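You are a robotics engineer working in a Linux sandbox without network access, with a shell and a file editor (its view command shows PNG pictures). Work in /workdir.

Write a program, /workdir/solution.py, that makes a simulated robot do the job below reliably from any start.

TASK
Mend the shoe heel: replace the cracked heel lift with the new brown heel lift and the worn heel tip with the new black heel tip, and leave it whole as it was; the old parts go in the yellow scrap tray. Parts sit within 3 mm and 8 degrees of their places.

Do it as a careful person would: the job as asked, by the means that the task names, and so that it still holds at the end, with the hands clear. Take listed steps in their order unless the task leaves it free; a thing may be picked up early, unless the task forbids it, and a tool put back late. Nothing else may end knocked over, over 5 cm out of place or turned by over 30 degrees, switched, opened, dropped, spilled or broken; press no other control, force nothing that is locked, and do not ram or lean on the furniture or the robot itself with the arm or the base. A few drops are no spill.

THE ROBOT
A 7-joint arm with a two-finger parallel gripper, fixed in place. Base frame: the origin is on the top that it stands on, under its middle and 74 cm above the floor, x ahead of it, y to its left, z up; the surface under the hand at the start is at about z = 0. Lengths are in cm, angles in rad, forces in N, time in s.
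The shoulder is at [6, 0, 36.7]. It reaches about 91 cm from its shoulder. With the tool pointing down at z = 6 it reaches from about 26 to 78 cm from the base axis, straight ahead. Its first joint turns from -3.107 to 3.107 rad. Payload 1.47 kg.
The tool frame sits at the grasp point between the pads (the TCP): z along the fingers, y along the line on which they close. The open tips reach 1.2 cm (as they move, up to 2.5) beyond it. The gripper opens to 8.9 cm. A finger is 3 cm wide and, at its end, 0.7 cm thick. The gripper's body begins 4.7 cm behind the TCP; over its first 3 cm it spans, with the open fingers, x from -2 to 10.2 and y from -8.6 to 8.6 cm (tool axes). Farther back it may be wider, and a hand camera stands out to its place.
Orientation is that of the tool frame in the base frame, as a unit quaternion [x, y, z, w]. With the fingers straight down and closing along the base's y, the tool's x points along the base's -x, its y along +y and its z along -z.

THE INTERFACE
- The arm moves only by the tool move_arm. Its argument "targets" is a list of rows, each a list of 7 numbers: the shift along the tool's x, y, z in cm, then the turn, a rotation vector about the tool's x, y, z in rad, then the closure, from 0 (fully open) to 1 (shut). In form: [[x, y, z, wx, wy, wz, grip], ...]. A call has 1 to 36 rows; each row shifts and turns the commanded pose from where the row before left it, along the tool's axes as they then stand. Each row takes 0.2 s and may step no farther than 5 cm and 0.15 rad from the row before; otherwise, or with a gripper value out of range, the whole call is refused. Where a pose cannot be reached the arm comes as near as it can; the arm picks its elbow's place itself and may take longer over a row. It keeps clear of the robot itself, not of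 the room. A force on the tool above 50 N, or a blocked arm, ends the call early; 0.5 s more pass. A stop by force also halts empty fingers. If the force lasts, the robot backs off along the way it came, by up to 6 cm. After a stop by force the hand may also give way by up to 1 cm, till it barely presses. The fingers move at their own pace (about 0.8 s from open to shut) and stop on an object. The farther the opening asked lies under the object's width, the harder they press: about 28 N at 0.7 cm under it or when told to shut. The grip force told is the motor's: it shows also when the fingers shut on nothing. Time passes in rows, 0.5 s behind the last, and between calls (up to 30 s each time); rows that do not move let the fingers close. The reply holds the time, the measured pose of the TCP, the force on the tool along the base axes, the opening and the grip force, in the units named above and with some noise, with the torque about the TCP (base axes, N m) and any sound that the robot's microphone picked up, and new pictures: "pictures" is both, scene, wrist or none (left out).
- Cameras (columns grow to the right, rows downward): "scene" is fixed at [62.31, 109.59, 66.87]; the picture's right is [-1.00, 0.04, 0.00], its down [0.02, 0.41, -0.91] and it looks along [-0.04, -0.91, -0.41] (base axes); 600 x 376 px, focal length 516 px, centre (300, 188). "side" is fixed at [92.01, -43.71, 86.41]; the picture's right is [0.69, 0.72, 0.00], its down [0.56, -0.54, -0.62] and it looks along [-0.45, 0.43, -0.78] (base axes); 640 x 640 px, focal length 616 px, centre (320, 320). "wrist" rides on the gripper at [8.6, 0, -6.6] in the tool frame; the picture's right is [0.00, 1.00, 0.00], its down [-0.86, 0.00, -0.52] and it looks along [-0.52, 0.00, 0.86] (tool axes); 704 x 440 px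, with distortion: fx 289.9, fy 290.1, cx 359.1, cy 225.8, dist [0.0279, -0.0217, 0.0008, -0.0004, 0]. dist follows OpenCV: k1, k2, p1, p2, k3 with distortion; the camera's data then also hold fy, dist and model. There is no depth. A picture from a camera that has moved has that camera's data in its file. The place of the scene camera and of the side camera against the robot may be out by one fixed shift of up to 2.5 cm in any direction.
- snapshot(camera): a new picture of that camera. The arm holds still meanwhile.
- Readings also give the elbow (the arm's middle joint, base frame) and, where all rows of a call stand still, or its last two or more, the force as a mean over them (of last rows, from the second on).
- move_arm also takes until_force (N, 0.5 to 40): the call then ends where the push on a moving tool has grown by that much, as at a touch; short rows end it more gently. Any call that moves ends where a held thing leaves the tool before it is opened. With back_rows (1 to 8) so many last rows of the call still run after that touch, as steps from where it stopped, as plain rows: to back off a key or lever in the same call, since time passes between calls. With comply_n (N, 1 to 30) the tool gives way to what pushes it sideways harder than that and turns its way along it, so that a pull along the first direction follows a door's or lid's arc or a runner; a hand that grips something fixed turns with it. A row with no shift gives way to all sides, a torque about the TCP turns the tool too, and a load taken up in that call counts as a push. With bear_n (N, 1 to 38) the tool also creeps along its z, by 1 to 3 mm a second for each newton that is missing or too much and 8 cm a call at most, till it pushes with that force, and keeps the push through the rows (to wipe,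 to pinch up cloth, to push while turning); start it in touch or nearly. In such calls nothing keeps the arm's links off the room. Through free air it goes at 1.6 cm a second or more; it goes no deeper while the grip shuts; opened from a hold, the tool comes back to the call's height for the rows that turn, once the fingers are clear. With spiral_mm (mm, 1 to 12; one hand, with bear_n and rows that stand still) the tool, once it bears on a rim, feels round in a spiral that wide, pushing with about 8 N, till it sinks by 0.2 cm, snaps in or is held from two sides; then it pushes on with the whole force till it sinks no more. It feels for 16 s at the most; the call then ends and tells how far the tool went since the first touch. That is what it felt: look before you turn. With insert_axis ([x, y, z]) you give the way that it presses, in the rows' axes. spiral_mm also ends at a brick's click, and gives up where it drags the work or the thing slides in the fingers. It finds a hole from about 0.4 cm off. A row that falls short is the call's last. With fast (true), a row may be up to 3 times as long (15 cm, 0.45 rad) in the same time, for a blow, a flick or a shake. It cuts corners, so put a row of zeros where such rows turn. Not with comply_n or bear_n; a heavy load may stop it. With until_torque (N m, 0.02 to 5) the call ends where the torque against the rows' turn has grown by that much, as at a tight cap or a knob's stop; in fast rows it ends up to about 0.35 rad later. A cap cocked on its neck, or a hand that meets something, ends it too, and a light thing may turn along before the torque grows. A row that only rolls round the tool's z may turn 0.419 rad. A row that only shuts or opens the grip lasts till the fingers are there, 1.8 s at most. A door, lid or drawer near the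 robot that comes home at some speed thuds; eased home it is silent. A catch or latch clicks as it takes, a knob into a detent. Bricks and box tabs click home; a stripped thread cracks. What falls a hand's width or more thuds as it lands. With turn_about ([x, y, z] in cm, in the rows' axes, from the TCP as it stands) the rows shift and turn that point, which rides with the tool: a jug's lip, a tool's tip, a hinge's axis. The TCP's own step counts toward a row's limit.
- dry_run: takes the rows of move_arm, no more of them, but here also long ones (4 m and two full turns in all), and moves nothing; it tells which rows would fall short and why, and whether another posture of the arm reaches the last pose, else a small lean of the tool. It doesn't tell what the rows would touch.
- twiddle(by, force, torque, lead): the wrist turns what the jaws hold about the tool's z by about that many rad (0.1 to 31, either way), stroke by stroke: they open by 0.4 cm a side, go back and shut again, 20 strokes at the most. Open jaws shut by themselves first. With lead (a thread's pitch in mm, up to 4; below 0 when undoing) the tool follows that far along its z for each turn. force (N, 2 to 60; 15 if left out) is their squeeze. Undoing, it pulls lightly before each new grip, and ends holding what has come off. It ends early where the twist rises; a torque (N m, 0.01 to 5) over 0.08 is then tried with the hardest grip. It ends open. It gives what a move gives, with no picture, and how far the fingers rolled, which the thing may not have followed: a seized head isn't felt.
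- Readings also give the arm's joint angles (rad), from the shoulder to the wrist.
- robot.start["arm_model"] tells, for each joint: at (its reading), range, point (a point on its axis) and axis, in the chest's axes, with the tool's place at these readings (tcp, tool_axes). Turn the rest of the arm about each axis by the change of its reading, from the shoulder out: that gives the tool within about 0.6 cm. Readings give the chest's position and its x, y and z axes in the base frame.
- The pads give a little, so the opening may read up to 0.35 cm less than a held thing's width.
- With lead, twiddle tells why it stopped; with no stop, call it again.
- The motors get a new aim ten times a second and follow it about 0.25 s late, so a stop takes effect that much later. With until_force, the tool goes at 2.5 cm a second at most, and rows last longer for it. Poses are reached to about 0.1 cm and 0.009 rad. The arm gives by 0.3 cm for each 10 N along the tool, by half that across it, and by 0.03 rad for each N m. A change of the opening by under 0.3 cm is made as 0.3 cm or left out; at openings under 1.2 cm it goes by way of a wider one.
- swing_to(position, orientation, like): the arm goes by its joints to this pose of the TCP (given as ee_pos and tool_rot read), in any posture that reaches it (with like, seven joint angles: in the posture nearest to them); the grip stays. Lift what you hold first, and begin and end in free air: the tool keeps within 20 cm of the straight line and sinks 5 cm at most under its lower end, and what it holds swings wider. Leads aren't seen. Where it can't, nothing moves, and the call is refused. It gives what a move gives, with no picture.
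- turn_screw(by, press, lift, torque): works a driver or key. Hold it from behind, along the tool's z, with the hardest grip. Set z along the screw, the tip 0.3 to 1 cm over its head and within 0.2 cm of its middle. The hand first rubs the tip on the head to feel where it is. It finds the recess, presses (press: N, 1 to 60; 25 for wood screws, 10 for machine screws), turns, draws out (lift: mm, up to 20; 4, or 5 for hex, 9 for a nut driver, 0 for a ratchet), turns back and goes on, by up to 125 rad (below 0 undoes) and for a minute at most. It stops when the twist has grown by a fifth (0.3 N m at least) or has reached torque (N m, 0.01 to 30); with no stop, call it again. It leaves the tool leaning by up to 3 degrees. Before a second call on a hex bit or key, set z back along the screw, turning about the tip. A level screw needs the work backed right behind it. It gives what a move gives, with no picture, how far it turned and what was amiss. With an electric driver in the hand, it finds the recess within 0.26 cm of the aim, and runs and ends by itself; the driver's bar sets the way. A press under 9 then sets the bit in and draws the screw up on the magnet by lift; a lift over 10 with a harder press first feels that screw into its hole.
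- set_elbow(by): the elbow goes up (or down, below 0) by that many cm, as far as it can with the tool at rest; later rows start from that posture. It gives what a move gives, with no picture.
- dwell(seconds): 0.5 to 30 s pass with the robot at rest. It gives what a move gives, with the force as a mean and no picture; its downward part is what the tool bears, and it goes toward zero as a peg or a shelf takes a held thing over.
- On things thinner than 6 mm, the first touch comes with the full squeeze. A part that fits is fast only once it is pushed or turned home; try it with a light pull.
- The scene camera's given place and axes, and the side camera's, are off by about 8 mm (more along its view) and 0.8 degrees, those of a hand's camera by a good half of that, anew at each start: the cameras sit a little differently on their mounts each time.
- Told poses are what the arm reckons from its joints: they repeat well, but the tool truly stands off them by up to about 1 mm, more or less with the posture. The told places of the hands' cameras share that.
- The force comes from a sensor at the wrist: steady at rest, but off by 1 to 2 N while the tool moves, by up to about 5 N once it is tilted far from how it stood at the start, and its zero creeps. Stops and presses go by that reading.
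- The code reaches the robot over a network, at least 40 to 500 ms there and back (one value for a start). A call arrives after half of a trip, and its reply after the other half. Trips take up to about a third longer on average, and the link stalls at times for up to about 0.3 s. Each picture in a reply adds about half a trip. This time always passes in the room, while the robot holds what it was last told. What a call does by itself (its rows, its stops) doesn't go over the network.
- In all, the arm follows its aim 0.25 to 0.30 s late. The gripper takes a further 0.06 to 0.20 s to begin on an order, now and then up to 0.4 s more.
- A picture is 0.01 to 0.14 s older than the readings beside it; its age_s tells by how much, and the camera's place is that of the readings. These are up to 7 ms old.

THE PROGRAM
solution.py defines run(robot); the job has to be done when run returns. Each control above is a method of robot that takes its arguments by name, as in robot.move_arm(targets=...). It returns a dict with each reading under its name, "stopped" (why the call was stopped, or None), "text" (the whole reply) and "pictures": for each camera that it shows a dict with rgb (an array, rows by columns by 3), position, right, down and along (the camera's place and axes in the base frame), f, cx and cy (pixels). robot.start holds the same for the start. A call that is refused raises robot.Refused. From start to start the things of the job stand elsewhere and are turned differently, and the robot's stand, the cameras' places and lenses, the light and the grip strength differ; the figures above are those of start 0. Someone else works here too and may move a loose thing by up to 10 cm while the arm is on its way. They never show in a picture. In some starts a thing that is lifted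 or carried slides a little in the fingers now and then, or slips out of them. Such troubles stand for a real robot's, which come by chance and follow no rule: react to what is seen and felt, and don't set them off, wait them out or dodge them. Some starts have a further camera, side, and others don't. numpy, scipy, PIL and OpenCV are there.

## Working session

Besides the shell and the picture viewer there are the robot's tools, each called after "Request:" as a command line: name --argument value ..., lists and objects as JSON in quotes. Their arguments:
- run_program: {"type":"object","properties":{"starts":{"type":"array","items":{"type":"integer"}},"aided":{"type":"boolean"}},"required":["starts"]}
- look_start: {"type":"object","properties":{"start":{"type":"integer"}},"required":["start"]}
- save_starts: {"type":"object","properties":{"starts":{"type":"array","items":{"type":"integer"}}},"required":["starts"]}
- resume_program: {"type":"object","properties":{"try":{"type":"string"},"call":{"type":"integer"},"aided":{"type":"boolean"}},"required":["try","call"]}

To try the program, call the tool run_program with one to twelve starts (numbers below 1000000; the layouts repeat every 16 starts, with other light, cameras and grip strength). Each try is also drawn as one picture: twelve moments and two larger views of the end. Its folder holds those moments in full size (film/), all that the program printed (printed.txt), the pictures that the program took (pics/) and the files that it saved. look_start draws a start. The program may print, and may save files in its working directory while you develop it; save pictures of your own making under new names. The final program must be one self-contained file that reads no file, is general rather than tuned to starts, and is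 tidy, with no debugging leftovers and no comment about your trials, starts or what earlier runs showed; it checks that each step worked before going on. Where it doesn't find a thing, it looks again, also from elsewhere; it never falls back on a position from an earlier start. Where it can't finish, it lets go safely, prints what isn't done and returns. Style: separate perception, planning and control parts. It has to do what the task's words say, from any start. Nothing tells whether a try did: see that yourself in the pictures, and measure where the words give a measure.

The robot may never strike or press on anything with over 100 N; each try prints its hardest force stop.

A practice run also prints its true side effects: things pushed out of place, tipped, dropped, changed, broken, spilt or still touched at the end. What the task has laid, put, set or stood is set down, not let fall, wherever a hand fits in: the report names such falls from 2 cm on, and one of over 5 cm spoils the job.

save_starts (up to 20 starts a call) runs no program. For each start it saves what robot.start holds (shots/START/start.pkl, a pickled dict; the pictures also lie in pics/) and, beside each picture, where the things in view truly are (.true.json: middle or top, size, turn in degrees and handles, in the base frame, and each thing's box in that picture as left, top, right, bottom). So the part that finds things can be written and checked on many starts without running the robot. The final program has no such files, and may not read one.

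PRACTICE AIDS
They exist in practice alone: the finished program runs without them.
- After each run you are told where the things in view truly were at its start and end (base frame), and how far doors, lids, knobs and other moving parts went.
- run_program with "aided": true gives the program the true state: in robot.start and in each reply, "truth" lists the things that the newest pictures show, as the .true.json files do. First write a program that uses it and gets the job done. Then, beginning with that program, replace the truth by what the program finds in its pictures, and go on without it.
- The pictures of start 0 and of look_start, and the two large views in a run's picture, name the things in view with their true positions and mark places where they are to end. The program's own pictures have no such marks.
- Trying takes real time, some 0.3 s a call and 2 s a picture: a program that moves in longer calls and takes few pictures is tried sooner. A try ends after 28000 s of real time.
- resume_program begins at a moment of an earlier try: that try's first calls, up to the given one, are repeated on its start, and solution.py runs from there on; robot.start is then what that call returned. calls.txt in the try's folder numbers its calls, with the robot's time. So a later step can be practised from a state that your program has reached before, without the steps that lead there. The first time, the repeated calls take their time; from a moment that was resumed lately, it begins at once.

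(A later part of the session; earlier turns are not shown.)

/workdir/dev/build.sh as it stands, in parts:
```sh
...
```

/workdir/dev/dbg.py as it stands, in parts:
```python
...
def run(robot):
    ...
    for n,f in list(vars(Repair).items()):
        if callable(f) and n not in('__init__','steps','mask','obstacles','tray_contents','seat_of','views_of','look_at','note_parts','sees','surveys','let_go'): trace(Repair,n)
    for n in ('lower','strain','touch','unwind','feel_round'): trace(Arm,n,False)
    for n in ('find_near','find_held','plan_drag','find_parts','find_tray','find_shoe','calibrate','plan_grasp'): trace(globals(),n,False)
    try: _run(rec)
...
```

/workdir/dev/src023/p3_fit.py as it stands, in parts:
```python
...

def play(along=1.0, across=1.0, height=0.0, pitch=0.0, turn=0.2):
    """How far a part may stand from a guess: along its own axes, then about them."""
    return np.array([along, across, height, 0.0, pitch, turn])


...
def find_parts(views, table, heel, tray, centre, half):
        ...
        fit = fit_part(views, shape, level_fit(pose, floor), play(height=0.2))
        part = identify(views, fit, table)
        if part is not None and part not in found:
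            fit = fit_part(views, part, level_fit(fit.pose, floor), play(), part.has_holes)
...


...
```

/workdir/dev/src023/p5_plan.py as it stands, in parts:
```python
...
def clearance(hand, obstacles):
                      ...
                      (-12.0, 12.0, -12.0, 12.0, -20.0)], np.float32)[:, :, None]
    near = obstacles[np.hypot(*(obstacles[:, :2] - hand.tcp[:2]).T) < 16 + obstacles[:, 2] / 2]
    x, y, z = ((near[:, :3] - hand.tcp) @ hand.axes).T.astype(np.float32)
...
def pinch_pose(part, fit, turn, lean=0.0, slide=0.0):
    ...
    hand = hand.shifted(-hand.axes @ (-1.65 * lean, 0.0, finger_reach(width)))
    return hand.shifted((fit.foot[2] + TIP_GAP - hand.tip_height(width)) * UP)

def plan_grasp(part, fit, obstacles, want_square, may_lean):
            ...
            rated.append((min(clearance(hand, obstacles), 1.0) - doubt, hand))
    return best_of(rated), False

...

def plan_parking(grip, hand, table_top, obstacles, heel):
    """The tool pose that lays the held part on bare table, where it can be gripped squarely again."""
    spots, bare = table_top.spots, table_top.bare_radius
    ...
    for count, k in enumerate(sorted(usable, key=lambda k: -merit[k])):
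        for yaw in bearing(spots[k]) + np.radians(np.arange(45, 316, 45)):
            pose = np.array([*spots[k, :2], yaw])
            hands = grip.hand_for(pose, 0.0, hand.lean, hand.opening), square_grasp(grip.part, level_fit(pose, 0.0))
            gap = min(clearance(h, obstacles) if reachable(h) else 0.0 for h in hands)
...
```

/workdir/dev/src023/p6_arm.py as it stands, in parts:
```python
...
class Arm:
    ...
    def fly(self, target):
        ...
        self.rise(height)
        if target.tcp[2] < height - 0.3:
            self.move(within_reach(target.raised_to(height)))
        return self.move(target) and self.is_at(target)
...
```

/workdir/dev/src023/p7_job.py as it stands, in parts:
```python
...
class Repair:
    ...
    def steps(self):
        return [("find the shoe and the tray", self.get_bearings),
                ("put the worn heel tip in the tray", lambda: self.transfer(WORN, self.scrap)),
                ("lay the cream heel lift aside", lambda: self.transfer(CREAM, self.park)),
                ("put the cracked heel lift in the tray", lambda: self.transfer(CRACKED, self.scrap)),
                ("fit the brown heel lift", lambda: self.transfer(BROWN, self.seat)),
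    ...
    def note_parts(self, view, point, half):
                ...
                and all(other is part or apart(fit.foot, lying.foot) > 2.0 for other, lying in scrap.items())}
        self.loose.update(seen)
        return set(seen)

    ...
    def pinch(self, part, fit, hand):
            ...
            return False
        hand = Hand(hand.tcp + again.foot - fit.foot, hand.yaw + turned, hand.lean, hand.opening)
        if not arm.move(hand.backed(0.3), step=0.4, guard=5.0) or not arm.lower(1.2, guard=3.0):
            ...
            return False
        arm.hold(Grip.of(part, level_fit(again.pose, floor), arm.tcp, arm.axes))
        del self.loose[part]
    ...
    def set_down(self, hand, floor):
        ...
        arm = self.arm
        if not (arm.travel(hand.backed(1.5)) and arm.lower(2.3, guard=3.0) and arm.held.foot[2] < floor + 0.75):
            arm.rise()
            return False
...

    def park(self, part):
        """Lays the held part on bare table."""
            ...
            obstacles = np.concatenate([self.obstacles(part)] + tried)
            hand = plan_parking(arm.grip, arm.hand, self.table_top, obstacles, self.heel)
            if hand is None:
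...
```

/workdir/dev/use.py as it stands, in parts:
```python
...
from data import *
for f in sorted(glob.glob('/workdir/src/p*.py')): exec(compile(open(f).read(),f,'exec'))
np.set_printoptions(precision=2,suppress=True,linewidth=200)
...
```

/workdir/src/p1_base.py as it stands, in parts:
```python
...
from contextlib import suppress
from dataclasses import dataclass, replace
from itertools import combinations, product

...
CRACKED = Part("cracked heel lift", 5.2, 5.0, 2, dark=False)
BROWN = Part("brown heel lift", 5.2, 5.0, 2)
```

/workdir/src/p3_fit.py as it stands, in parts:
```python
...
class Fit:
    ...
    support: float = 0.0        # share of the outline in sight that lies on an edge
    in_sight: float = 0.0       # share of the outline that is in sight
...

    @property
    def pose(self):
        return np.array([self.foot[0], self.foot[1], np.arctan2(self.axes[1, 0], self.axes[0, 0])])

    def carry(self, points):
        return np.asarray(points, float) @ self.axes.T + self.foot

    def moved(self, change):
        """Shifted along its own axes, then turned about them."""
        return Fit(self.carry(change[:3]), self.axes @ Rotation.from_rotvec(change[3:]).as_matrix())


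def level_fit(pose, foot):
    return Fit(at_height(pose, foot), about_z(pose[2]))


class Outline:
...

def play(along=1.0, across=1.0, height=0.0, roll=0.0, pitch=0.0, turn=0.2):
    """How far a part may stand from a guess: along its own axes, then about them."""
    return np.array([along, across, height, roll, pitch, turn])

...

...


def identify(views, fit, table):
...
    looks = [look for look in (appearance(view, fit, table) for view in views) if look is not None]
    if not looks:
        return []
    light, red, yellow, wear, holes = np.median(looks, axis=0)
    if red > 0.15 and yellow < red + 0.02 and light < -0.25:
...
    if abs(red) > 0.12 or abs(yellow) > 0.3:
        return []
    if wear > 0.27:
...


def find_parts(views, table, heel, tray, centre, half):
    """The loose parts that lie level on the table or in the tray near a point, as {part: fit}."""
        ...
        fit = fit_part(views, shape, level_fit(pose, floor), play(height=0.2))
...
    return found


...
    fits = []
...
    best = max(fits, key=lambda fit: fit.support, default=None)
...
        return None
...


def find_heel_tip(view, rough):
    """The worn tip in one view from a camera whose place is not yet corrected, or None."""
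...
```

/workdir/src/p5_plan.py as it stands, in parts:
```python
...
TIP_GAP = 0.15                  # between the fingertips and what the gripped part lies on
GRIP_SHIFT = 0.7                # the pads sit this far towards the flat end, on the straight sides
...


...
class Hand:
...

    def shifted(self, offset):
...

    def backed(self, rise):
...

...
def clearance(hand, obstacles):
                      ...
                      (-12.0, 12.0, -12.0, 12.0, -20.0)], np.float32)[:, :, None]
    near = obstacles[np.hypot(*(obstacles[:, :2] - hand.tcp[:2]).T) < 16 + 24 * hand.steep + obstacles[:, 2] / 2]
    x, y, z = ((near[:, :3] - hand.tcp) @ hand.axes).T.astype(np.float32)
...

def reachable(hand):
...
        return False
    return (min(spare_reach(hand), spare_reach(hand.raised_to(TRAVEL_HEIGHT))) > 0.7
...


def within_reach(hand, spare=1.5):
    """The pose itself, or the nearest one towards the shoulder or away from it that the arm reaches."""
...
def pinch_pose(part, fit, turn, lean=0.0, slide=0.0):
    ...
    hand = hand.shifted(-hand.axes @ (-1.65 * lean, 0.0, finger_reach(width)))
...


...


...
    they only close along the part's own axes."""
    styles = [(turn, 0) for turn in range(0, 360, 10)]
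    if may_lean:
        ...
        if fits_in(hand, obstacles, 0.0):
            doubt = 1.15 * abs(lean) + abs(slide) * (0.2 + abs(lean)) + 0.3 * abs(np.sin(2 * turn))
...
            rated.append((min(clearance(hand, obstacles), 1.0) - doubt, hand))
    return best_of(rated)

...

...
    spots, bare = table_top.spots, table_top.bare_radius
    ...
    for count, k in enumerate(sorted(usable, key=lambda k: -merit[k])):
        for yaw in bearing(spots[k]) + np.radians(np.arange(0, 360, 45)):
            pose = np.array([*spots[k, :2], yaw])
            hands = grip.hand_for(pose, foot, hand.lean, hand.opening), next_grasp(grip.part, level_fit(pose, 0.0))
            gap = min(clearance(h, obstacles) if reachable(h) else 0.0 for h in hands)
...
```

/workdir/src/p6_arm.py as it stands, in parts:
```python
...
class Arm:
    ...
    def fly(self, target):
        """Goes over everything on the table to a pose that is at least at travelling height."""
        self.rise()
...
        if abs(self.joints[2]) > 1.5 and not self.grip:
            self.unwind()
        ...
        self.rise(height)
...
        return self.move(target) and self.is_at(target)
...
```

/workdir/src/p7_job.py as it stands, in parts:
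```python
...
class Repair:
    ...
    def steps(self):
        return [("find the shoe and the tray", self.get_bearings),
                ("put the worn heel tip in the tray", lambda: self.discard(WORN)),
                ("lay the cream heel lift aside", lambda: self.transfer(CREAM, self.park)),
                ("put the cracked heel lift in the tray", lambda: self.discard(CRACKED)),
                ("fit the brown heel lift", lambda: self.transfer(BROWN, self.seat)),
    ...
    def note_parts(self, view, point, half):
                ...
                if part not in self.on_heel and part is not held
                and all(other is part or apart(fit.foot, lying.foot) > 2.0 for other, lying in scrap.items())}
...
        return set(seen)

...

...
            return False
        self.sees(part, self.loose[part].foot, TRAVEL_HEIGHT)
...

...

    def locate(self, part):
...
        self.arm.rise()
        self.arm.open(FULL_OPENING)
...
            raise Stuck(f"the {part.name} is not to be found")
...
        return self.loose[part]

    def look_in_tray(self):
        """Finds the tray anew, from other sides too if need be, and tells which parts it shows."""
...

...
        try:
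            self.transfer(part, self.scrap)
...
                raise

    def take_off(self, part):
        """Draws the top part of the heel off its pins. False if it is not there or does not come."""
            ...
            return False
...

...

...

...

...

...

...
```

```bash
cd /workdir; cat > dev/edit27.py <<'E'
def sub(f,a,b):
    s=open('/workdir/src/'+f).read(); assert s.count(a)==1,(f,a,s.count(a)); open('/workdir/src/'+f,'w').write(s.replace(a,b))
def between(f,a,z,b):
    s=open('/workdir/src/'+f).read(); i=s.index(a); j=s.index(z,i); open('/workdir/src/'+f,'w').write(s[:i]+b+s[j:])
sub('p1_base.py','import dataclass\n','import dataclass, replace\n')
P='p3_fit.py'
sub(P,'''that is in sight

    @property''','''that is in sight
    propped: bool = False       # it rests on another part or on a rim

    @property''')
sub(P,'height=0.0, pitch=0.0, turn=0.2):','height=0.0, roll=0.0, pitch=0.0, turn=0.2):')
sub(P,'height, 0.0, pitch, turn]','height, roll, pitch, turn]')
between(P,'def identify(','def find_parts(','''def shows_holes(view, fit, table):
    look = appearance(view, fit, table)
    return look is not None and look[-1] > 0.24


def identify(views, fit, table):
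    """Which parts may be the one that shows at a fitted place. An upturned tip has holes, like a lift."""
    looks = [look for look in (appearance(view, fit, table) for view in views) if look is not None]
    if not looks:
        return []
    light, red, yellow, wear, holes = np.median(looks, axis=0)
    if red > 0.15 and yellow < red + 0.02 and light < -0.25:
        return [BROWN]
    if abs(red) > 0.12 or abs(yellow) > 0.3:
        return []
    if wear > 0.27:
        return [WORN]
    if yellow > 0.02:
        return [CREAM] if light > -0.55 and holes > 0.15 else []
    if light < -0.6 and (holes < 0.2 or yellow < -0.07):
        return [BLACK]
    return [CRACKED, WORN] if light < -0.05 and holes > 0.2 else []


''')
between(P,'        part = identify(views, fit, table)\n','def find_heel_tip','''        fits = {part: fit_part(views, part, level_fit(fit.pose, floor), play(), part.has_holes)
                for part in identify(views, fit, table)}
        part = max(fits, key=lambda part: fits[part].support + 0.15 * part.has_holes, default=None)
        if part is not None and part not in found and convincing(part, fits[part]):
            found[part] = fits[part]
    return found


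def find_propped(views, part, table, centre, half):
    """The part near a point in views from several sides, if it lies on another part or leans on a rim."""
    fits = []
    for pose, _ in find_outlines(views, part, THICKNESS, centre, half, count=1 if half < 3 else 4):
        fit = level_fit(pose, THICKNESS)
        sightings = [find_near(view, part, fit, part.has_holes) for view in views]
        for starts in (sightings, None):
            fit = fit_part(views, part, fit, play(height=0.5, roll=0.3, pitch=0.3), part.has_holes, sightings=starts)
        if fit.support > 0.55 and fit.in_sight > 0.5 and part in identify(views, fit, table):
            fits.append(fit)
    best = max(fits, key=lambda fit: fit.support, default=None)
    if best is None or best.axes[2, 2] > np.cos(0.14) and best.foot[2] < 0.78:
        return None
    return replace(best, propped=True)


''')
P='p5_plan.py'
sub(P,'on the straight sides\n','''on the straight sides
TURNING_LEANS = (1.0, -0.87)    # from the first to the second, a held part swings past upright
TURNED_HEIGHT = 3.7             # of that part's middle, with the hand camera just clear of the table
''')
sub(P,'''    def shifted(self, offset):
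        return Hand(self.tcp + offset, self.yaw, self.lean, self.opening)

    def backed(self, rise):
        """Drawn back along the fingers until it stands `rise` higher."""
        return self.shifted(-self.axes[:, 2] * rise / np.cos(self.lean))
''','''    @property
    def steep(self):
        return abs(self.lean) > 0.7

    def eased(self):
        """Without a steep lean."""
        return replace(self, lean=0.0) if self.steep else self

    def shifted(self, offset):
        return replace(self, tcp=self.tcp + offset)

    def backed(self, rise):
        """Drawn back along the fingers, or straight up from a steep lean, until it stands `rise` higher."""
        way = self.eased().axes[:, 2]
        return self.shifted(way * rise / way[2])
''')
sub(P,'< 16 + obstacles[:, 2] / 2]','< 16 + 24 * hand.steep + obstacles[:, 2] / 2]')
between(P,'def reachable(','def within_reach','''def reachable(hand):
    """Whether the arm reaches the pose, and the way down to it. Steep fingers have to point outward."""
    radius = np.hypot(*hand.tcp[:2])
    if hand.steep and (radius < 48 or hand.axes[:, 2] @ heading(bearing(hand.tcp)) < 0.35):
        return False
    return (min(spare_reach(hand), spare_reach(hand.raised_to(TRAVEL_HEIGHT))) > 0.7
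            and radius > 28.5 and abs(wrap(bearing(hand.tcp) - hand.yaw)) < 2.95)


''')
between(P,'    return hand.shifted((fit.foot[2] + TIP_GAP - hand','    styles = [','''    lower_side = fit.foot[2] - abs(fit.axes[:, 2] @ hand.axes[:, 1]) * width / 2
    return hand.shifted((lower_side + TIP_GAP + 0.2 * fit.propped - hand.tip_height(width)) * UP)


def turning_grasp(part, fit):
    """Across the part's width, with the hand leaning far over its flat end."""
    return pinch_pose(part, fit, 0.0, TURNING_LEANS[0], -1.2)


def plan_pinch(part, fit, obstacles, may_lean):
    """The best grasp that there is room for, or None. Leaning fingers ride up a slanted edge, so
    they only close along the part's own axes."""
''')
sub(P,'''0.3 * abs(np.sin(2 * turn))
''','''0.3 * abs(np.sin(2 * turn))
            doubt += 2.0 * abs(fit.axes[:, 2] @ hand.axes[:, 1])
''')
sub(P,'return best_of(rated), False','return best_of(rated)')
sub(P,'''def plan_parking(grip, hand, table_top, obstacles, heel):
    """The tool pose that lays the held part on bare table, where it can be gripped squarely again."""''',
'''def plan_parking(grip, hand, table_top, obstacles, heel, next_grasp=square_grasp, foot=0.0):
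    """The tool pose that lays the held part on bare table, where there is room for the next grasp."""''')
sub(P,'np.arange(45, 316, 45)','np.arange(0, 360, 45)')
sub(P,'grip.hand_for(pose, 0.0, hand.lean, hand.opening), square_grasp(grip.part','grip.hand_for(pose, foot, hand.lean, hand.opening), next_grasp(grip.part')
P='p6_arm.py'
sub(P,'''        self.rise()
        if abs(self.joints[2])''','''        self.rise()
        if self.hand.steep:
            self.move(self.hand.eased())
        if abs(self.joints[2])''')
sub(P,'''        if target.tcp[2] < height - 0.3:
            self.move(within_reach(target.raised_to(height)))''','''        if target.tcp[2] < height - 0.3 or target.steep:
            self.move(within_reach(target.eased().raised_to(height)))''')
P='p7_job.py'
sub(P,'lambda: self.transfer(WORN, self.scrap)','lambda: self.discard(WORN)')
sub(P,'lambda: self.transfer(CRACKED, self.scrap)','lambda: self.discard(CRACKED)')
sub(P,'''        self.loose.update(seen)
''','''        self.loose = {part: fit for part, fit in self.loose.items()
                      if part in scrap or all(apart(fit.foot, new.foot) > 2.0 for new in seen.values())} | seen
''')
between(P,'    def locate(self','    def look_in_tray','''    def spots(self, part, point, height, turn):
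        """Looks for a part from high up, and if it shows, once more from near by."""
        if not self.sees(part, point, height, turn):
            return False
        self.sees(part, self.loose[part].foot, TRAVEL_HEIGHT)
        return part in self.loose

    def sees_propped(self, part, point, half):
        views = [self.look_at(point, TRAVEL_HEIGHT + half / 3, turn) for turn in (-1.4, 0.0, 1.4)]
        fit = find_propped(views, part, self.table, point, half)
        if fit is not None:
            self.loose[part] = fit
        return fit is not None

    def locate(self, part):
        """Finds a loose part: where it was last seen, in the tray, then all over the table. One that
        lies close to something else may rest on it, and is looked at from several sides."""
        self.arm.rise()
        self.arm.open(FULL_OPENING)
        last = [self.loose.pop(part).foot] if part in self.loose else []
        if not (any(self.sees(part, point, TRAVEL_HEIGHT) for point in last)
                or any(self.spots(part, point, 28.0, turn) for point in last for turn in (1.5, -1.5))
                or any(self.sees_propped(part, point, 9.0) for point in last + [self.tray])
                or any(self.spots(part, place([x, y, 0.0], self.heel), 30.0, turn)
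                       for turn in (0.0, 1.5) for x, y in TABLE_SEARCH)):
            raise Stuck(f"the {part.name} is not to be found")
        foot = self.loose[part].foot
        if np.linalg.norm(self.obstacles(part)[:, :3] - foot - THICKNESS * UP, axis=1).min() < 3.0:
            self.sees_propped(part, foot, 1.5)
        return self.loose[part]

''')
sub(P,'''    def take_off(self''','''    def discard(self, part):
        """Puts an old part in the tray. If it has fallen in where it cannot be gripped, it stays so."""
        try:
            self.transfer(part, self.scrap)
        except Stuck:
            if part not in self.tray_contents():
                raise

    def take_off(self''')
between(P,'    def pick_up(','    def drag(','''    def pick_up(self, part, for_heel):
        """Picks up a loose part. One that cannot be gripped as needed is first slid or lifted to
        where it can, and an upturned tip is turned over."""
        failures = 0
        for _ in range(12):
            fit, obstacles = self.locate(part), self.obstacles(part)
            upturned = part is BLACK and shows_holes(self.arm.look(), fit, self.table)
            grasp = turning_grasp if upturned else square_grasp
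            has_room = not fit.propped and fits_in(grasp(part, fit), obstacles, 0.25 if for_heel else 0.8)
            hand = grasp(part, fit) if has_room else plan_pinch(part, fit, obstacles, may_lean=failures < 2)
            if hand is None or failures == 3:
                self.drag(part, fit)
                failures = min(failures, 2)
            elif not self.pinch(part, fit, hand):
                failures += 1
            elif has_room and not upturned or not for_heel:
                return True
            else:
                if not (has_room and self.turn_over(part)):
                    self.park(part, grasp)
                failures = 0
        raise Stuck(f"the {part.name} could not be gripped")

''')
sub(P,'''        if hand is None:
            raise Stuck(f"the hand does not fit''','''        if hand is None or part in (WORN, CRACKED) and in_tray(fit.foot, self.tray):
            raise Stuck(f"the hand does not fit''')
between(P,'        hand = Hand(hand.tcp + again.foot','        arm.shut()\n        if not part.width','''        hand = replace(hand, tcp=hand.tcp + again.foot - fit.foot, yaw=hand.yaw + turned)
        if not arm.move(hand.backed(0.3), step=0.4, guard=5.0):
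            return False
        touched = arm.lower(0.3 if fit.propped else 1.2, guard=3.0)
        if not fit.propped:
            floor = arm.hand.tip_height(arm.opening)
            if not touched or abs(floor - fit.foot[2]) > 0.4:
                return False
            arm.shift((floor + TIP_GAP - arm.hand.tip_height(hand.opening - 1.1)) * UP)
            again = level_fit(again.pose, floor)
''')
sub(P,'Grip.of(part, level_fit(again.pose, floor), arm','Grip.of(part, again, arm')
sub(P,'''        if not (arm.travel(hand.backed(1.5)) and arm.lower(2.3, guard=3.0) and arm.held.foot[2] < floor + 0.75):
''','''        if not (arm.travel(hand.backed(1.5)) and arm.lower(2.3, guard=3.0)
                and arm.held.carry(arm.grip.part.outline)[:, 2].min() < floor + 0.75):
''')
sub(P,'def park(self, part):','def park(self, part, next_grasp=square_grasp):')
sub(P,'self.table_top, obstacles, self.heel)','self.table_top, obstacles, self.heel, next_grasp)')
sub(P,'''    def scrap(self''','''    def turn_over(self, part):
        """Swings the held part past upright and lets go just over the table, so that it tips onto its
        other face. False if there is no room for that."""
        arm = self.arm
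        hand = plan_parking(arm.grip, replace(arm.hand, lean=TURNING_LEANS[1]), self.table_top,
                            self.obstacles(part), self.heel, foot=TURNED_HEIGHT)
        if hand is None or not arm.travel(hand):
            return False
        self.loose[part] = level_fit(arm.held.pose, 0.0)
        self.let_go()
        return True

    def scrap(self''')
sub(P,'''                self.transfer(part, self.scrap)

    def withdraw''','''                self.discard(part)

    def withdraw''')
E
python dev/edit27.py && cd dev && cat > t25.py <<'E'
from rep import *
from drops import after_drops
for run,j,name in [('026_start400',1,'cracked heel lift'),('026_start406',1,'cracked heel lift'),('026_start406',2,'cracked heel lift'),('026_start403',2,'cracked heel lift')]:
    path='/workdir/runs/'+run; c=context(path); k0=after_drops(run)[j]
    S=[x for x in snaps(path) if x[0]>k0 and x[1]['ee_pos'][2]>15 and x[1]['gripper_force']<5]
    for a in range(0,6,2):
        X=S[a:a+3]; V=[masked(m,s,c) for k,m,s in X]
        T=[next((t for t in s['truth'] if t['name']==name),None) for k,m,s in X]
        if None in T or np.ptp([t['centre'] for t in T],axis=0).max()>0.25: continue
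        t=T[0]; t0=time.time()
        for half in (1.5,9):
            f=find_propped(V,PARTS[name],c['table'],np.array(t['centre'])+[.3,.3,0],half)
            print(run,[k for k,_,_ in X],half,t['centre'],t['yaw'],t['tilt'],'->',f and (f.carry([0,0,.45]),round(np.degrees(f.pose[2])),round(np.degrees(np.arccos(f.axes[2,2]))),round(f.support,2)),round(time.time()-t0,1))
E
python t25.py
```

```text
026_start400 [154, 157, 165] 1.5 [39.2, -5.9, 0.9] 104.0 0 -> None 0.3
026_start400 [154, 157, 165] 9 [39.2, -5.9, 0.9] 104.0 0 -> None 1.4
026_start400 [165, 187, 190] 1.5 [39.2, -5.9, 0.9] 104.0 0 -> None 0.3
026_start400 [165, 187, 190] 9 [39.2, -5.9, 0.9] 104.0 0 -> None 1.4
026_start406 [95, 98, 101] 1.5 [42.6, -6.9, 1.7] 84.0 20 -> (array([42.64, -7.11,  1.5 ]), 84, 21, 0.94) 0.4
026_start406 [95, 98, 101] 9 [42.6, -6.9, 1.7] 84.0 20 -> (array([42.64, -7.11,  1.5 ]), 84, 21, 0.94) 1.6
026_start406 [101, 111, 113] 1.5 [42.6, -6.9, 1.7] 84.0 20 -> (array([42.68, -7.05,  1.56]), 87, 23, 0.89) 0.3
026_start406 [101, 111, 113] 9 [42.6, -6.9, 1.7] 84.0 20 -> (array([42.68, -7.05,  1.56]), 87, 23, 0.89) 1.5
026_start406 [113, 115, 123] 1.5 [42.7, -6.9, 1.7] 88.0 21 -> (array([42.7 , -7.05,  1.54]), 88, 22, 0.94) 0.3
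026_start406 [113, 115, 123] 9 [42.7, -6.9, 1.7] 88.0 21 -> (array([42.7 , -7.05,  1.54]), 88, 22, 0.94) 1.5
026_start406 [178, 187, 196] 1.5 [35.6, -4.3, 1.5] -32.0 164 -> (array([35.62, -4.47,  1.42]), -32, 2, 0.87) 0.3
026_start406 [178, 187, 196] 9 [35.6, -4.3, 1.5] -32.0 164 -> (array([35.62, -4.47,  1.42]), -32, 2, 0.87) 1.3
026_start403 [140, 160, 182] 1.5 [46.0, -2.4, 0.9] 111.0 180 -> None 0.3
026_start403 [140, 160, 182] 9 [46.0, -2.4, 0.9] 111.0 180 -> None 1.3
026_start403 [182, 185, 207] 1.5 [46.0, -2.4, 0.9] 111.0 180 -> None 0.2
026_start403 [182, 185, 207] 9 [46.0, -2.4, 0.9] 111.0 180 -> None 1.3
```

```bash
cd /workdir; cat > dev/inject.py <<'E'

# ---- development: forced drops ----
_run_logged=run
_jobs=[]
_old_init=Repair.__init__
def _new_init(self,robot): _old_init(self,robot); _jobs.append(self)
Repair.__init__=_new_init
class _Inject:
    def __init__(s,robot):
        s._r=robot; s.start=robot.start; s.Refused=robot.Refused; s.busy=False
        s.rng=np.random.default_rng(int(np.asarray(robot.start['pictures']['wrist']['rgb']).sum()))
        s.plan={WORN:'table' if s.rng.random()<0.4 else None, BLACK:'table' if s.rng.random()<0.7 else 'tray',
                (BROWN,CREAM)[s.rng.integers(2)]:'tray'}
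    def __getattr__(s,n): return getattr(s._r,n)
    def move_arm(s,targets,**k):
        job=_jobs[-1]; arm=job.arm
        if s.busy or arm.grip is None or arm.aim[2]<18.5 or not s.plan.get(arm.grip.part): return s._r.move_arm(targets=targets,**k)
        part=arm.grip.part; where=s.plan[part]
        if where=='tray' and len(job.tray_contents())<2: return s._r.move_arm(targets=targets,**k)
        s.plan[part]=None; s.busy=True
        if where=='tray': p=place([s.rng.uniform(-3,3),s.rng.uniform(-5,5),s.rng.uniform(10,19)],job.tray)
        else:
            tt=job.table_top; ok=np.flatnonzero((tt.bare_radius>min(9,tt.bare_radius.max()-1))&(np.hypot(*tt.spots[:,:2].T)>38)&(np.hypot(*tt.spots[:,:2].T)<68))
            p=tt.spots[s.rng.choice(ok)]+s.rng.uniform(13,19)*UP
        arm.travel(Hand(p,arm.hand.yaw)); c=1-(arm.opening+1.0)/8.9
        s._r.move_arm(targets=[[0,0,-1.5*(where=='table'),0,0,0,arm.closure]]*2+[[0,0,-1.0*(where=='table'),0,0,0,c]]*3)
        r=s._r.move_arm(targets=[[0]*6+[1.0]]*2); r['stopped']='stopped in row 1: the held thing left the tool'
        s._r.dwell(seconds=1.0); T=None; s.busy=False
        for cam in ('scene','wrist'):
            T=T or next((t for t in s._r.snapshot(camera=cam).get('truth',[]) if t['name']==part.name),None)
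        print(f"DROP t{r['time']:.0f} {where} ->",T and (T['centre'],T['tilt']))
        return r
def run(robot): _run_logged(_Inject(robot))
E
sed -i "s/'calibrate','plan_grasp')/'calibrate','plan_pinch','find_propped','shows_holes','plan_parking')/; s/'look_at','note_parts','sees',/'look_at','note_parts','sees','spots',/" dev/dbg.py; dev/build.sh inject
```

```text
(no output)
```

Request:
run_program --starts '[416,417,418,419,420,421,422,423]' --aided true

```text
start 416: the program ran to its end; ended at 428 s after 200 calls; force stops 0; side effects: none; picture: runs/027_start416/film.png
truly, at the start (base frame, cm): beige heel lift middle [57.2, -4.9, 10.1], turned 135.0 degrees; brown heel lift middle [57.0, 5.2, 0.5], turned -22.0 degrees; cream heel lift middle [57.2, -4.9, 11.9], turned 135.0 degrees; black heel tip middle [40.9, 20.0, 0.5], turned -127.0 degrees; cracked heel lift middle [57.2, -4.9, 11.0], turned 135.0 degrees; worn heel tip middle [57.2, -4.9, 12.8], turned 135.0 degrees; heel scrap top [41.5, -3.0, 0.4], turned 135.0 degrees; yellow scrap tray middle [41.5, -3.0, 1.3], turned 135.0 degrees
truly, at the end (base frame, cm): beige heel lift middle [57.2, -4.8, 10.1], turned 135.0 degrees; brown heel lift middle [47.8, -0.9, 3.0], turned -84.0 degrees; cream heel lift middle [49.8, -18.6, 0.5], turned 157.0 degrees; black heel tip middle [40.9, 20.0, 0.5], turned -127.0 degrees; cracked heel lift middle [39.3, -5.7, 0.9], turned 30.0 degrees; worn heel tip middle [44.3, -0.4, 0.9], turned 17.0 degrees; heel scrap top [41.5, -3.1, 0.4], turned 135.0 degrees; leaflet middle [31.4, -36.1, 13.3], turned 122.0 degrees; yellow scrap tray middle [41.5, -3.1, 1.3], turned 135.0 degrees
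DROP t72 table -> ([46.4, -16.9, 0.5], 0)
The worn heel tip slipped out of the fingers.
DROP t276 tray -> ([47.8, -0.9, 3.0], 90)
The brown heel lift slipped out of the fingers.
Stopped: the brown heel lift is not to be found. Not done: fit the brown heel lift; put the cream heel lift back; fit the black heel tip and press it home; check the heel and the tray.
calls 194 time 427.7

start 417: the program ran to its end; ended at 457 s after 191 calls; force stops 0; side effects: heel new tip is still touched; picture: runs/027_start417/film.png
truly, at the start (base frame, cm): beige heel lift middle [64.3, -12.0, 10.1], turned 135.0 degrees; brown heel lift middle [54.4, -4.0, 0.5], turned -142.0 degrees; cream heel lift middle [64.3, -12.0, 11.9], turned 135.0 degrees; black heel tip middle [44.0, -3.2, 0.5], turned 158.0 degrees; cracked heel lift middle [64.3, -12.0, 11.0], turned 135.0 degrees; worn heel tip middle [64.3, -12.0, 12.8], turned 135.0 degrees; heel scrap top [51.5, -24.6, 0.4], turned 108.0 degrees
truly, at the end (base frame, cm): beige heel lift middle [64.3, -12.0, 10.1], turned 135.0 degrees; brown heel lift middle [64.3, -12.0, 11.0], turned 135.0 degrees; cream heel lift middle [64.3, -12.0, 11.9], turned 135.0 degrees; black heel tip middle [44.0, -3.3, 17.0], turned 157.0 degrees; cracked heel lift middle [48.3, -25.4, 0.9], turned 33.0 degrees; worn heel tip middle [55.3, -23.3, 0.9], turned 48.0 degrees; heel scrap top [51.5, -24.6, 0.4], turned 108.0 degrees; yellow scrap tray middle [51.5, -24.6, 1.3], turned 108.0 degrees; leaflet middle [29.8, -36.9, 13.3], turned 138.0 degrees
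DROP t231 tray -> ([49.9, -37.9, 0.5], 0)
The brown heel lift slipped out of the fingers.
n.py", line 1055, in _send
    self._read(self.robot.move_arm(targets=[[*map(float, row), self.closure] for row in rows], **options))
               ~~~~~~~~~~~~~~~~~~~^^^^^^^^^^^^^^^^^^^^^^^^^^^^^^^^^^^^^^^^^^^^^^^^^^^^^^^^^^^^^^^^^^^^^^^
  File "solution.py", line 1658, in g
    r=f(**k); s.calls.append((n,k,r))
  File "solution.py", line 1731, in move_arm
    p=tt.spots[s.rng.choice(ok)]+s.rng.uniform(13,19)*UP
               ~~~~~~~~~~~~^^^^
  File "numpy/random/_generator.pyx", line 869, in numpy.random._generator.Generator.choice
ValueError: a cannot be empty unless no samples are taken

calls 188 time 456.8

start 418: the program ran to its end; ended at 310 s after 122 calls; force stops 0; side effects: none; picture: runs/027_start418/film.png
truly, at the start (base frame, cm): beige heel lift middle [67.8, -1.3, 10.1], turned 135.0 degrees; brown heel lift middle [64.7, -15.0, 0.5], turned -101.0 degrees; cream heel lift middle [67.8, -1.3, 11.9], turned 135.0 degrees; black heel tip middle [56.0, 20.8, 0.5], turned -16.0 degrees; cracked heel lift middle [67.8, -1.3, 11.0], turned 135.0 degrees; worn heel tip middle [67.8, -1.4, 12.8], turned 135.0 degrees; heel scrap top [58.7, 1.7, 0.4], turned 134.0 degrees
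truly, at the end (base frame, cm): beige heel lift middle [67.7, -1.3, 10.1], turned 135.0 degrees; brown heel lift middle [62.0, -1.8, 2.1], turned -140.0 degrees; cream heel lift middle [44.4, 11.5, 0.5], turned 152.0 degrees; black heel tip middle [56.0, 20.8, 0.5], turned -16.0 degrees; cracked heel lift middle [61.7, 4.0, 0.9], turned -46.0 degrees; worn heel tip middle [56.5, -1.0, 0.9], turned 29.0 degrees; heel scrap top [58.7, 1.7, 0.4], turned 134.0 degrees; yellow scrap tray middle [58.7, 1.7, 1.3], turned 134.0 degrees; leaflet middle [53.3, -33.4, 13.3], turned 137.0 degrees
DROP t249 tray -> ([62.0, -1.8, 2.1], 148)
The brown heel lift slipped out of the fingers.
Stopped: the hand does not fit in where the brown heel lift lies. Not done: fit the brown heel lift; put the cream heel lift back; fit the black heel tip and press it home; check the heel and the tray.
calls 119 time 309.5

start 419: the program ran to its end; ended at 283 s after 119 calls; force stops 0; side effects: none; picture: runs/027_start419/film.png
truly, at the start (base frame, cm): beige heel lift middle [64.3, -4.9, 10.1], turned 135.0 degrees; brown heel lift middle [58.3, -11.6, 0.5], turned 93.0 degrees; cream heel lift middle [64.3, -4.9, 11.9], turned 135.0 degrees; black heel tip middle [57.7, 12.2, 0.5], turned 74.0 degrees; cracked heel lift middle [64.3, -4.9, 11.0], turned 135.0 degrees; worn heel tip middle [64.3, -4.9, 12.8], turned 135.0 degrees; heel scrap top [48.7, -0.2, 0.4], turned 126.0 degrees
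truly, at the end (base frame, cm): beige heel lift middle [64.3, -4.9, 10.1], turned 136.0 degrees; brown heel lift middle [46.4, 2.5, 1.3], turned 62.0 degrees; cream heel lift middle [44.7, 17.9, 0.5], turned 115.0 degrees; black heel tip middle [57.7, 12.2, 0.5], turned 74.0 degrees; cracked heel lift middle [46.6, -2.5, 0.9], turned 22.0 degrees; worn heel tip middle [52.2, 1.8, 0.9], turned -9.0 degrees; heel scrap top [48.7, -0.2, 0.4], turned 126.0 degrees; yellow scrap tray middle [48.7, -0.2, 1.3], turned 126.0 degrees
DROP t246 tray -> ([46.4, 2.5, 1.3], 10)
The brown heel lift slipped out of the fingers.
Stopped: the hand does not fit in where the brown heel lift lies. Not done: fit the brown heel lift; put the cream heel lift back; fit the black heel tip and press it home; check the heel and the tray.
calls 116 time 283.3

start 420: the program ran to its end; ended at 640 s after 303 calls; force stops 0; side effects: none; picture: runs/027_start420/film.png
truly, at the start (base frame, cm): beige heel lift middle [67.8, -1.3, 10.1], turned 135.0 degrees; brown heel lift middle [61.6, 13.3, 0.5], turned 98.0 degrees; cream heel lift middle [67.8, -1.3, 11.9], turned 135.0 degrees; black heel tip middle [52.3, 23.2, 0.5], turned 94.0 degrees; cracked heel lift middle [67.8, -1.3, 11.0], turned 135.0 degrees; worn heel tip middle [67.8, -1.4, 12.8], turned 135.0 degrees; heel scrap top [51.0, 1.0, 0.4], turned 119.0 degrees; yellow scrap tray middle [51.0, 1.0, 1.3], turned 119.0 degrees
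truly, at the end (base frame, cm): beige heel lift middle [67.8, -1.4, 10.1], turned 134.0 degrees; brown heel lift middle [67.9, -1.3, 11.0], turned 135.0 degrees; cream heel lift middle [67.8, -1.3, 11.9], turned 135.0 degrees; black heel tip middle [67.8, -1.4, 12.8], turned 136.0 degrees; cracked heel lift middle [47.5, -1.4, 0.9], turned -137.0 degrees; worn heel tip middle [54.6, 2.6, 0.9], turned -15.0 degrees; heel scrap top [51.0, 1.0, 0.4], turned 119.0 degrees; yellow scrap tray middle [51.0, 1.0, 1.3], turned 119.0 degrees; leaflet middle [42.4, -24.5, 13.3], turned 127.0 degrees
DROP t266 tray -> ([52.7, 0.5, 1.7], 21)
The cream heel lift slipped out of the fingers.
DROP t422 table -> ([38.8, 30.3, 0.5], 180)
The black heel tip slipped out of the fingers.
The heel is mended.
calls 297 time 640.1

start 421: the program ran to its end; ended at 685 s after 317 calls; force stops 0; side effects: heel new tip on the floor; picture: runs/027_start421/film.png
truly, at the start (base frame, cm): beige heel lift middle [64.3, -4.9, 10.1], turned 135.0 degrees; brown heel lift middle [59.8, 10.3, 0.5], turned -12.0 degrees; cream heel lift middle [64.3, -4.9, 11.9], turned 135.0 degrees; black heel tip middle [68.6, 1.9, 0.5], turned 6.0 degrees; cracked heel lift middle [64.3, -4.9, 11.0], turned 135.0 degrees; worn heel tip middle [64.3, -4.9, 12.8], turned 135.0 degrees; heel scrap top [50.6, -2.4, 0.4], turned 139.0 degrees; leaflet middle [38.9, -32.2, 13.3], turned 118.0 degrees; yellow scrap tray middle [50.6, -2.4, 1.3], turned 139.0 degrees
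truly, at the end (base frame, cm): beige heel lift middle [64.4, -4.9, 10.1], turned 135.0 degrees; brown heel lift middle [64.3, -4.9, 11.0], turned 136.0 degrees; cream heel lift middle [64.3, -4.9, 11.9], turned 135.0 degrees; black heel tip middle [73.1, 24.6, -71.1], turned -161.0 degrees; cracked heel lift middle [49.2, -4.7, 0.9], turned 33.0 degrees; worn heel tip middle [53.4, 0.3, 0.9], turned 19.0 degrees; heel scrap top [50.6, -2.4, 0.4], turned 139.0 degrees; leaflet middle [38.9, -32.2, 13.3], turned 118.0 degrees; yellow scrap tray middle [50.6, -2.4, 1.3], turned 139.0 degrees
DROP t72 table -> ([56.4, -19.8, 0.5], 0)
The worn heel tip slipped out of the fingers.
DROP t279 tray -> ([49.2, -2.7, 1.8], 0)
The brown heel lift slipped out of the fingers.
The cream heel lift slipped out of the fingers.
DROP t530 table -> ([73.1, 24.6, -71.1], 90)
The black heel tip slipped out of the fingers.
Stopped: the black heel tip is not to be found. Not done: fit the black heel tip and press it home; check the heel and the tray.
calls 308 time 684.7

start 422: the program ran to its end; ended at 636 s after 274 calls; force stops 0; side effects: none; picture: runs/027_start422/film.png
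truly, at the start (base frame, cm): beige heel lift middle [57.2, -12.0, 10.1], turned 135.0 degrees; brown heel lift middle [61.0, -3.0, 0.5], turned 153.0 degrees; cream heel lift middle [57.2, -12.0, 11.9], turned 135.0 degrees; black heel tip middle [51.1, 7.1, 0.5], turned -13.0 degrees; cracked heel lift middle [57.2, -12.0, 11.0], turned 135.0 degrees; worn heel tip middle [57.2, -12.0, 12.8], turned 135.0 degrees; heel scrap top [39.7, -6.0, 0.4], turned 150.0 degrees; yellow scrap tray middle [39.7, -6.0, 1.3], turned 150.0 degrees; leaflet middle [30.4, -41.4, 13.3], turned 119.0 degrees
truly, at the end (base frame, cm): beige heel lift middle [57.3, -12.0, 10.1], turned 136.0 degrees; brown heel lift middle [57.2, -12.0, 11.0], turned 135.0 degrees; cream heel lift middle [57.2, -12.0, 11.9], turned 135.0 degrees; black heel tip middle [57.2, -12.0, 12.8], turned 135.0 degrees; cracked heel lift middle [41.6, -3.5, 0.9], turned -105.0 degrees; worn heel tip middle [38.1, -9.1, 0.9], turned -74.0 degrees; heel scrap top [39.7, -6.0, 0.4], turned 150.0 degrees; yellow scrap tray middle [39.7, -6.0, 1.3], turned 150.0 degrees; leaflet middle [30.4, -41.4, 13.3], turned 119.0 degrees
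DROP t342 tray -> ([35.5, -5.9, 1.4], 166)
The cream heel lift slipped out of the fingers.
DROP t519 table -> ([42.0, -23.9, 0.5], 0)
The black heel tip slipped out of the fingers.
The heel is mended.
calls 268 time 636.2

start 423: the program ran to its end; ended at 571 s after 247 calls; force stops 0; side effects: heel new tip is still touched; picture: runs/027_start423/film.png
truly, at the start (base frame, cm): beige heel lift middle [46.6, -36.7, 10.1], turned 135.0 degrees; brown heel lift middle [56.8, -35.3, 0.5], turned -81.0 degrees; cream heel lift middle [46.6, -36.7, 11.9], turned 135.0 degrees; black heel tip middle [30.3, -20.4, 0.5], turned 107.0 degrees; cracked heel lift middle [46.6, -36.7, 11.0], turned 135.0 degrees; worn heel tip middle [46.6, -36.7, 12.8], turned 135.0 degrees; heel scrap top [35.1, -36.1, 0.4], turned 152.0 degrees; leaflet middle [24.8, -64.7, 13.3], turned 120.0 degrees; yellow scrap tray middle [35.1, -36.1, 1.3], turned 152.0 degrees
truly, at the end (base frame, cm): beige heel lift middle [46.6, -36.7, 10.1], turned 135.0 degrees; brown heel lift middle [46.6, -36.7, 11.0], turned 135.0 degrees; cream heel lift middle [46.6, -36.8, 11.9], turned 135.0 degrees; black heel tip middle [30.3, -20.5, 16.9], turned 107.0 degrees; cracked heel lift middle [33.7, -39.3, 0.9], turned 47.0 degrees; worn heel tip middle [37.0, -32.7, 0.9], turned 13.0 degrees; heel scrap top [35.1, -36.2, 0.4], turned 152.0 degrees; yellow scrap tray middle [35.1, -36.2, 1.3], turned 152.0 degrees; leaflet middle [24.8, -64.7, 13.3], turned 120.0 degrees
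DROP t377 tray -> ([36.6, -32.0, 1.8], 0)
The cream heel lift slipped out of the fingers.
n.py", line 1055, in _send
    self._read(self.robot.move_arm(targets=[[*map(float, row), self.closure] for row in rows], **options))
               ~~~~~~~~~~~~~~~~~~~^^^^^^^^^^^^^^^^^^^^^^^^^^^^^^^^^^^^^^^^^^^^^^^^^^^^^^^^^^^^^^^^^^^^^^^
  File "solution.py", line 1658, in g
    r=f(**k); s.calls.append((n,k,r))
  File "solution.py", line 1731, in move_arm
    p=tt.spots[s.rng.choice(ok)]+s.rng.uniform(13,19)*UP
               ~~~~~~~~~~~~^^^^
  File "numpy/random/_generator.pyx", line 869, in numpy.random._generator.Generator.choice
ValueError: a cannot be empty unless no samples are taken

calls 244 time 570.8
```

```bash
cd /workdir/dev; for s in 418 419; do grep -A14 "raised Dropped" ../runs/027_start$s/notes.txt | tail -9 | cut -c1-150; done; awk '/t422|t42[3-9]|t4[3-9][0-9]|t5[0-4][0-9]/' ../runs/027_start420/notes.txt | grep -v "find_parts\|locate\|lower" | cut -c1-150 | head -24; python - <<'E'
from drops import *
cases=[('027_start416','brown heel lift'),('027_start418','brown heel lift'),('027_start419','brown heel lift')]
sheet=Image.new('RGB',(3*260,3*260))
for i,(run,name) in enumerate(cases):
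    k0=after_drops(run)[-1]; ims=[c for c in (crop(m,s,name,260) for k,m,s in [x for x in snaps('/workdir/runs/'+run) if x[0]>k0][:4]) if c][:3]
    for r,im in enumerate(ims): sheet.paste(im,(r*260,i*260))
sheet.save('/workdir/view/drops.png')
E
```

```text
[112 t286]    find_parts -> {worn:Fit([56.41 -1.07  0.4 ] 28.5 s1.00 v1.00), cracked:Fit([61.67  3.98  0.4 ] -46.0 s1.00 v1.00), brown:Fit([62.2  -1.6
[112 t286]    sees_propped  brown [62.2  -1.62  0.4 ] 1.50
[118 t306]      find_near -> Fit([61.9  -1.96  0.9 ] -139.1 s0.47 v0.97) brown exp Fit([62.05 -2.22  0.9 ] -142.5 s0.00 v0.00) truth [62.0, -1.8, 2.1]
[118 t306]      find_near -> Fit([62.09 -1.8   0.9 ] -135.1 s0.56 v0.99) brown exp Fit([62.05 -2.22  0.9 ] -142.5 s0.00 v0.00) truth [62.0, -1.8, 2.1]
[118 t306]      find_near -> Fit([61.58 -1.36  0.9 ] -125.1 s0.50 v1.00) brown exp Fit([62.05 -2.22  0.9 ] -142.5 s0.00 v0.00) truth [62.0, -1.8, 2.1]
[118 t306]     find_propped -> Fit([62.08 -2.06  1.67] -139.5 s0.82 v0.95)
[118 t306]    sees_propped -> True
[118 t306]   locate -> Fit([62.08 -2.06  1.67] -139.5 s0.82 v0.95)
[118 t306]   plan_pinch -> None
[115 t280]      find_near -> Fit([46.54  2.44  0.9 ] 63.0 s0.54 v1.00) brown exp Fit([46.53  2.44  0.9 ] 60.0 s0.00 v0.00) truth [46.4, 2.5, 1.3] 62.0
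[115 t280]      find_near -> Fit([46.49  2.57  0.9 ] 64.1 s0.56 v1.00) brown exp Fit([46.53  2.44  0.9 ] 60.0 s0.00 v0.00) truth [46.4, 2.5, 1.3] 62.0
[115 t280]     find_propped -> Fit([46.48  2.39  0.98] 61.6 s0.72 v1.00)
[115 t280]    sees_propped -> True
[115 t280]   locate -> Fit([46.48  2.39  0.98] 61.6 s0.72 v1.00)
[115 t280]   plan_pinch -> None
[115 t280]   drag  brown Fit([46.48  2.39  0.98] 61.6 s0.72 v1.00)
[115 t280]    plan_drag -> (None, None)
[115 t280]   drag raised Stuck('the hand does not fit in where the brown heel lift lies')
[194 t422]   seat raised Dropped()
[195 t425]   pick_up  black True
[204 t451]    shows_holes -> True
[204 t451]    plan_pinch -> Hand([38.69 30.32  2.52] -11 0)
[204 t451]    pinch  black Fit([38.69 30.32  0.  ] -11.1 s1.00 v1.00) Hand([38.69 30.32  2.52] -11 0)
[208 t464]     find_near -> Fit([38.71 30.34  0.  ] -11.2 s1.00 v1.00) black exp Fit([38.69 30.32  0.  ] -11.1 s1.00 v1.00) truth [38.8, 30.3, 0.5] -1
[214 t475]    pinch -> True
[214 t475]    park  black turning_grasp
[214 t475]     plan_parking -> Hand([44.89 31.12  2.56] 354 0)
[214 t475]     set_down  Hand([44.89 31.12  2.56] 354 0) 0.00
[220 t493]     set_down -> True
[220 t493]    park -> True
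[224 t499]    shows_holes -> True
[224 t499]    pinch  black Fit([45.38 31.05  0.  ] -6.3 s1.00 v1.00) Hand([43.09 31.31  2.69] -6 57)
[229 t514]     find_near -> Fit([45.4  31.08  0.  ] -5.9 s1.00 v1.00) black exp Fit([45.38 31.05  0.  ] -6.3 s1.00 v1.00) truth [45.5, 31.0, 0.5] -6.0
[235 t526]    pinch -> True
[235 t526]    turn_over  black
[235 t526]     plan_parking -> Hand([41.74 31.57  4.97] 533 -50)
[242 t548]    turn_over -> True
```

View /workdir/view/drops.png

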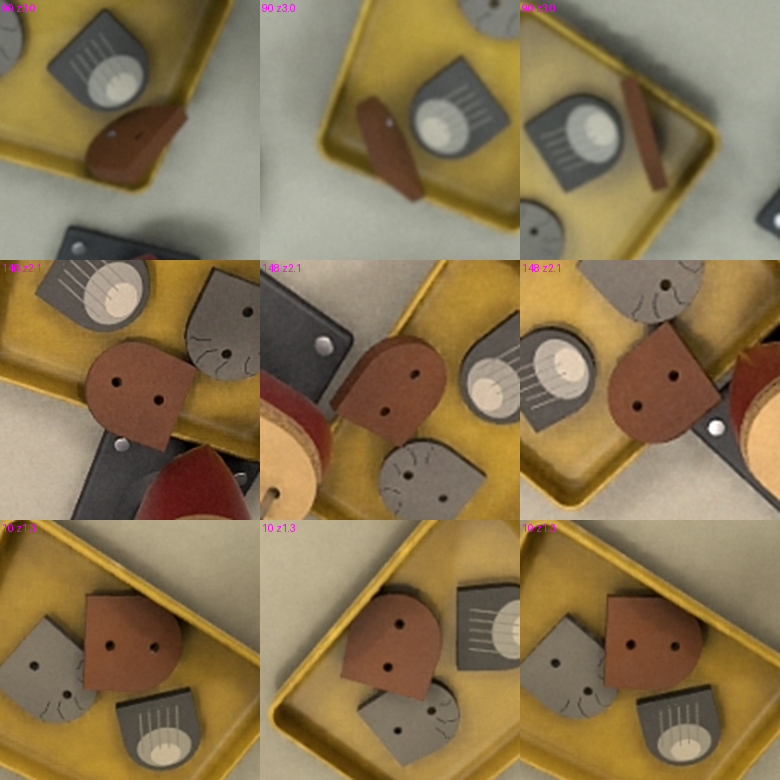

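```bash
cd /workdir; cat > dev/edit28.py <<'E'
exec(open('/workdir/dev/edit27.py').read().split("sub('p1_base.py'")[0])
sub('p1_base.py','''BROWN = Part("brown heel lift", 5.2, 5.0, 2)
''','''BROWN = Part("brown heel lift", 5.2, 5.0, 2)
OLD_PARTS = (WORN, CRACKED)
''')
P='p7_job.py'
sub(P,'''                self.drag(part, fit)
''','''                self.make_room(part, fit)
''')
sub(P,'''    def drag(self''','''    def make_room(self, part, fit):
        """Frees a part that cannot be gripped as it lies. Scrap that hems it in is laid on the table
        for a while; otherwise the part itself is slid."""
        if in_tray(fit.foot, self.tray):
            if part in OLD_PARTS:
                raise Stuck(f"the {part.name} is hemmed in")
            for other, lying in sorted(self.tray_contents().items(), key=lambda item: apart(item[1].foot, fit.foot)):
                if other in OLD_PARTS and plan_pinch(other, lying, self.obstacles(other), may_lean=True):
                    self.transfer(other, self.park)
                    return
        self.drag(part, fit)

    def drag(self''')
sub(P,'if hand is None or part in (WORN, CRACKED) and in_tray(fit.foot, self.tray):','if hand is None:')
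sub(P,'''                and all(other is part or apart(fit.foot, lying.foot) > 2.0 for other, lying in scrap.items())}''',
'''                and all(other is part and not lying.propped or apart(fit.foot, lying.foot) > 2.0
                        for other, lying in scrap.items())}''')
sub(P,'for part in {WORN, CRACKED} - self.look_in_tray():','for part in set(OLD_PARTS) - self.look_in_tray():')
E
python dev/edit28.py; python - <<'E'
s=open('/workdir/dev/inject.py').read()
a=s.index("tt=job.table_top"); b=s.index("            p=tt.spots")
s=s[:a]+"tt=job.table_top; r=np.hypot(*tt.spots[:,:2].T); b=tt.bare_radius*(r>38)*(r<68); ok=np.flatnonzero(b>min(9,b.max()-1))\n"+s[b:]
open('/workdir/dev/inject.py','w').write(s)
E
dev/build.sh inject
```

```text
(no output)
```

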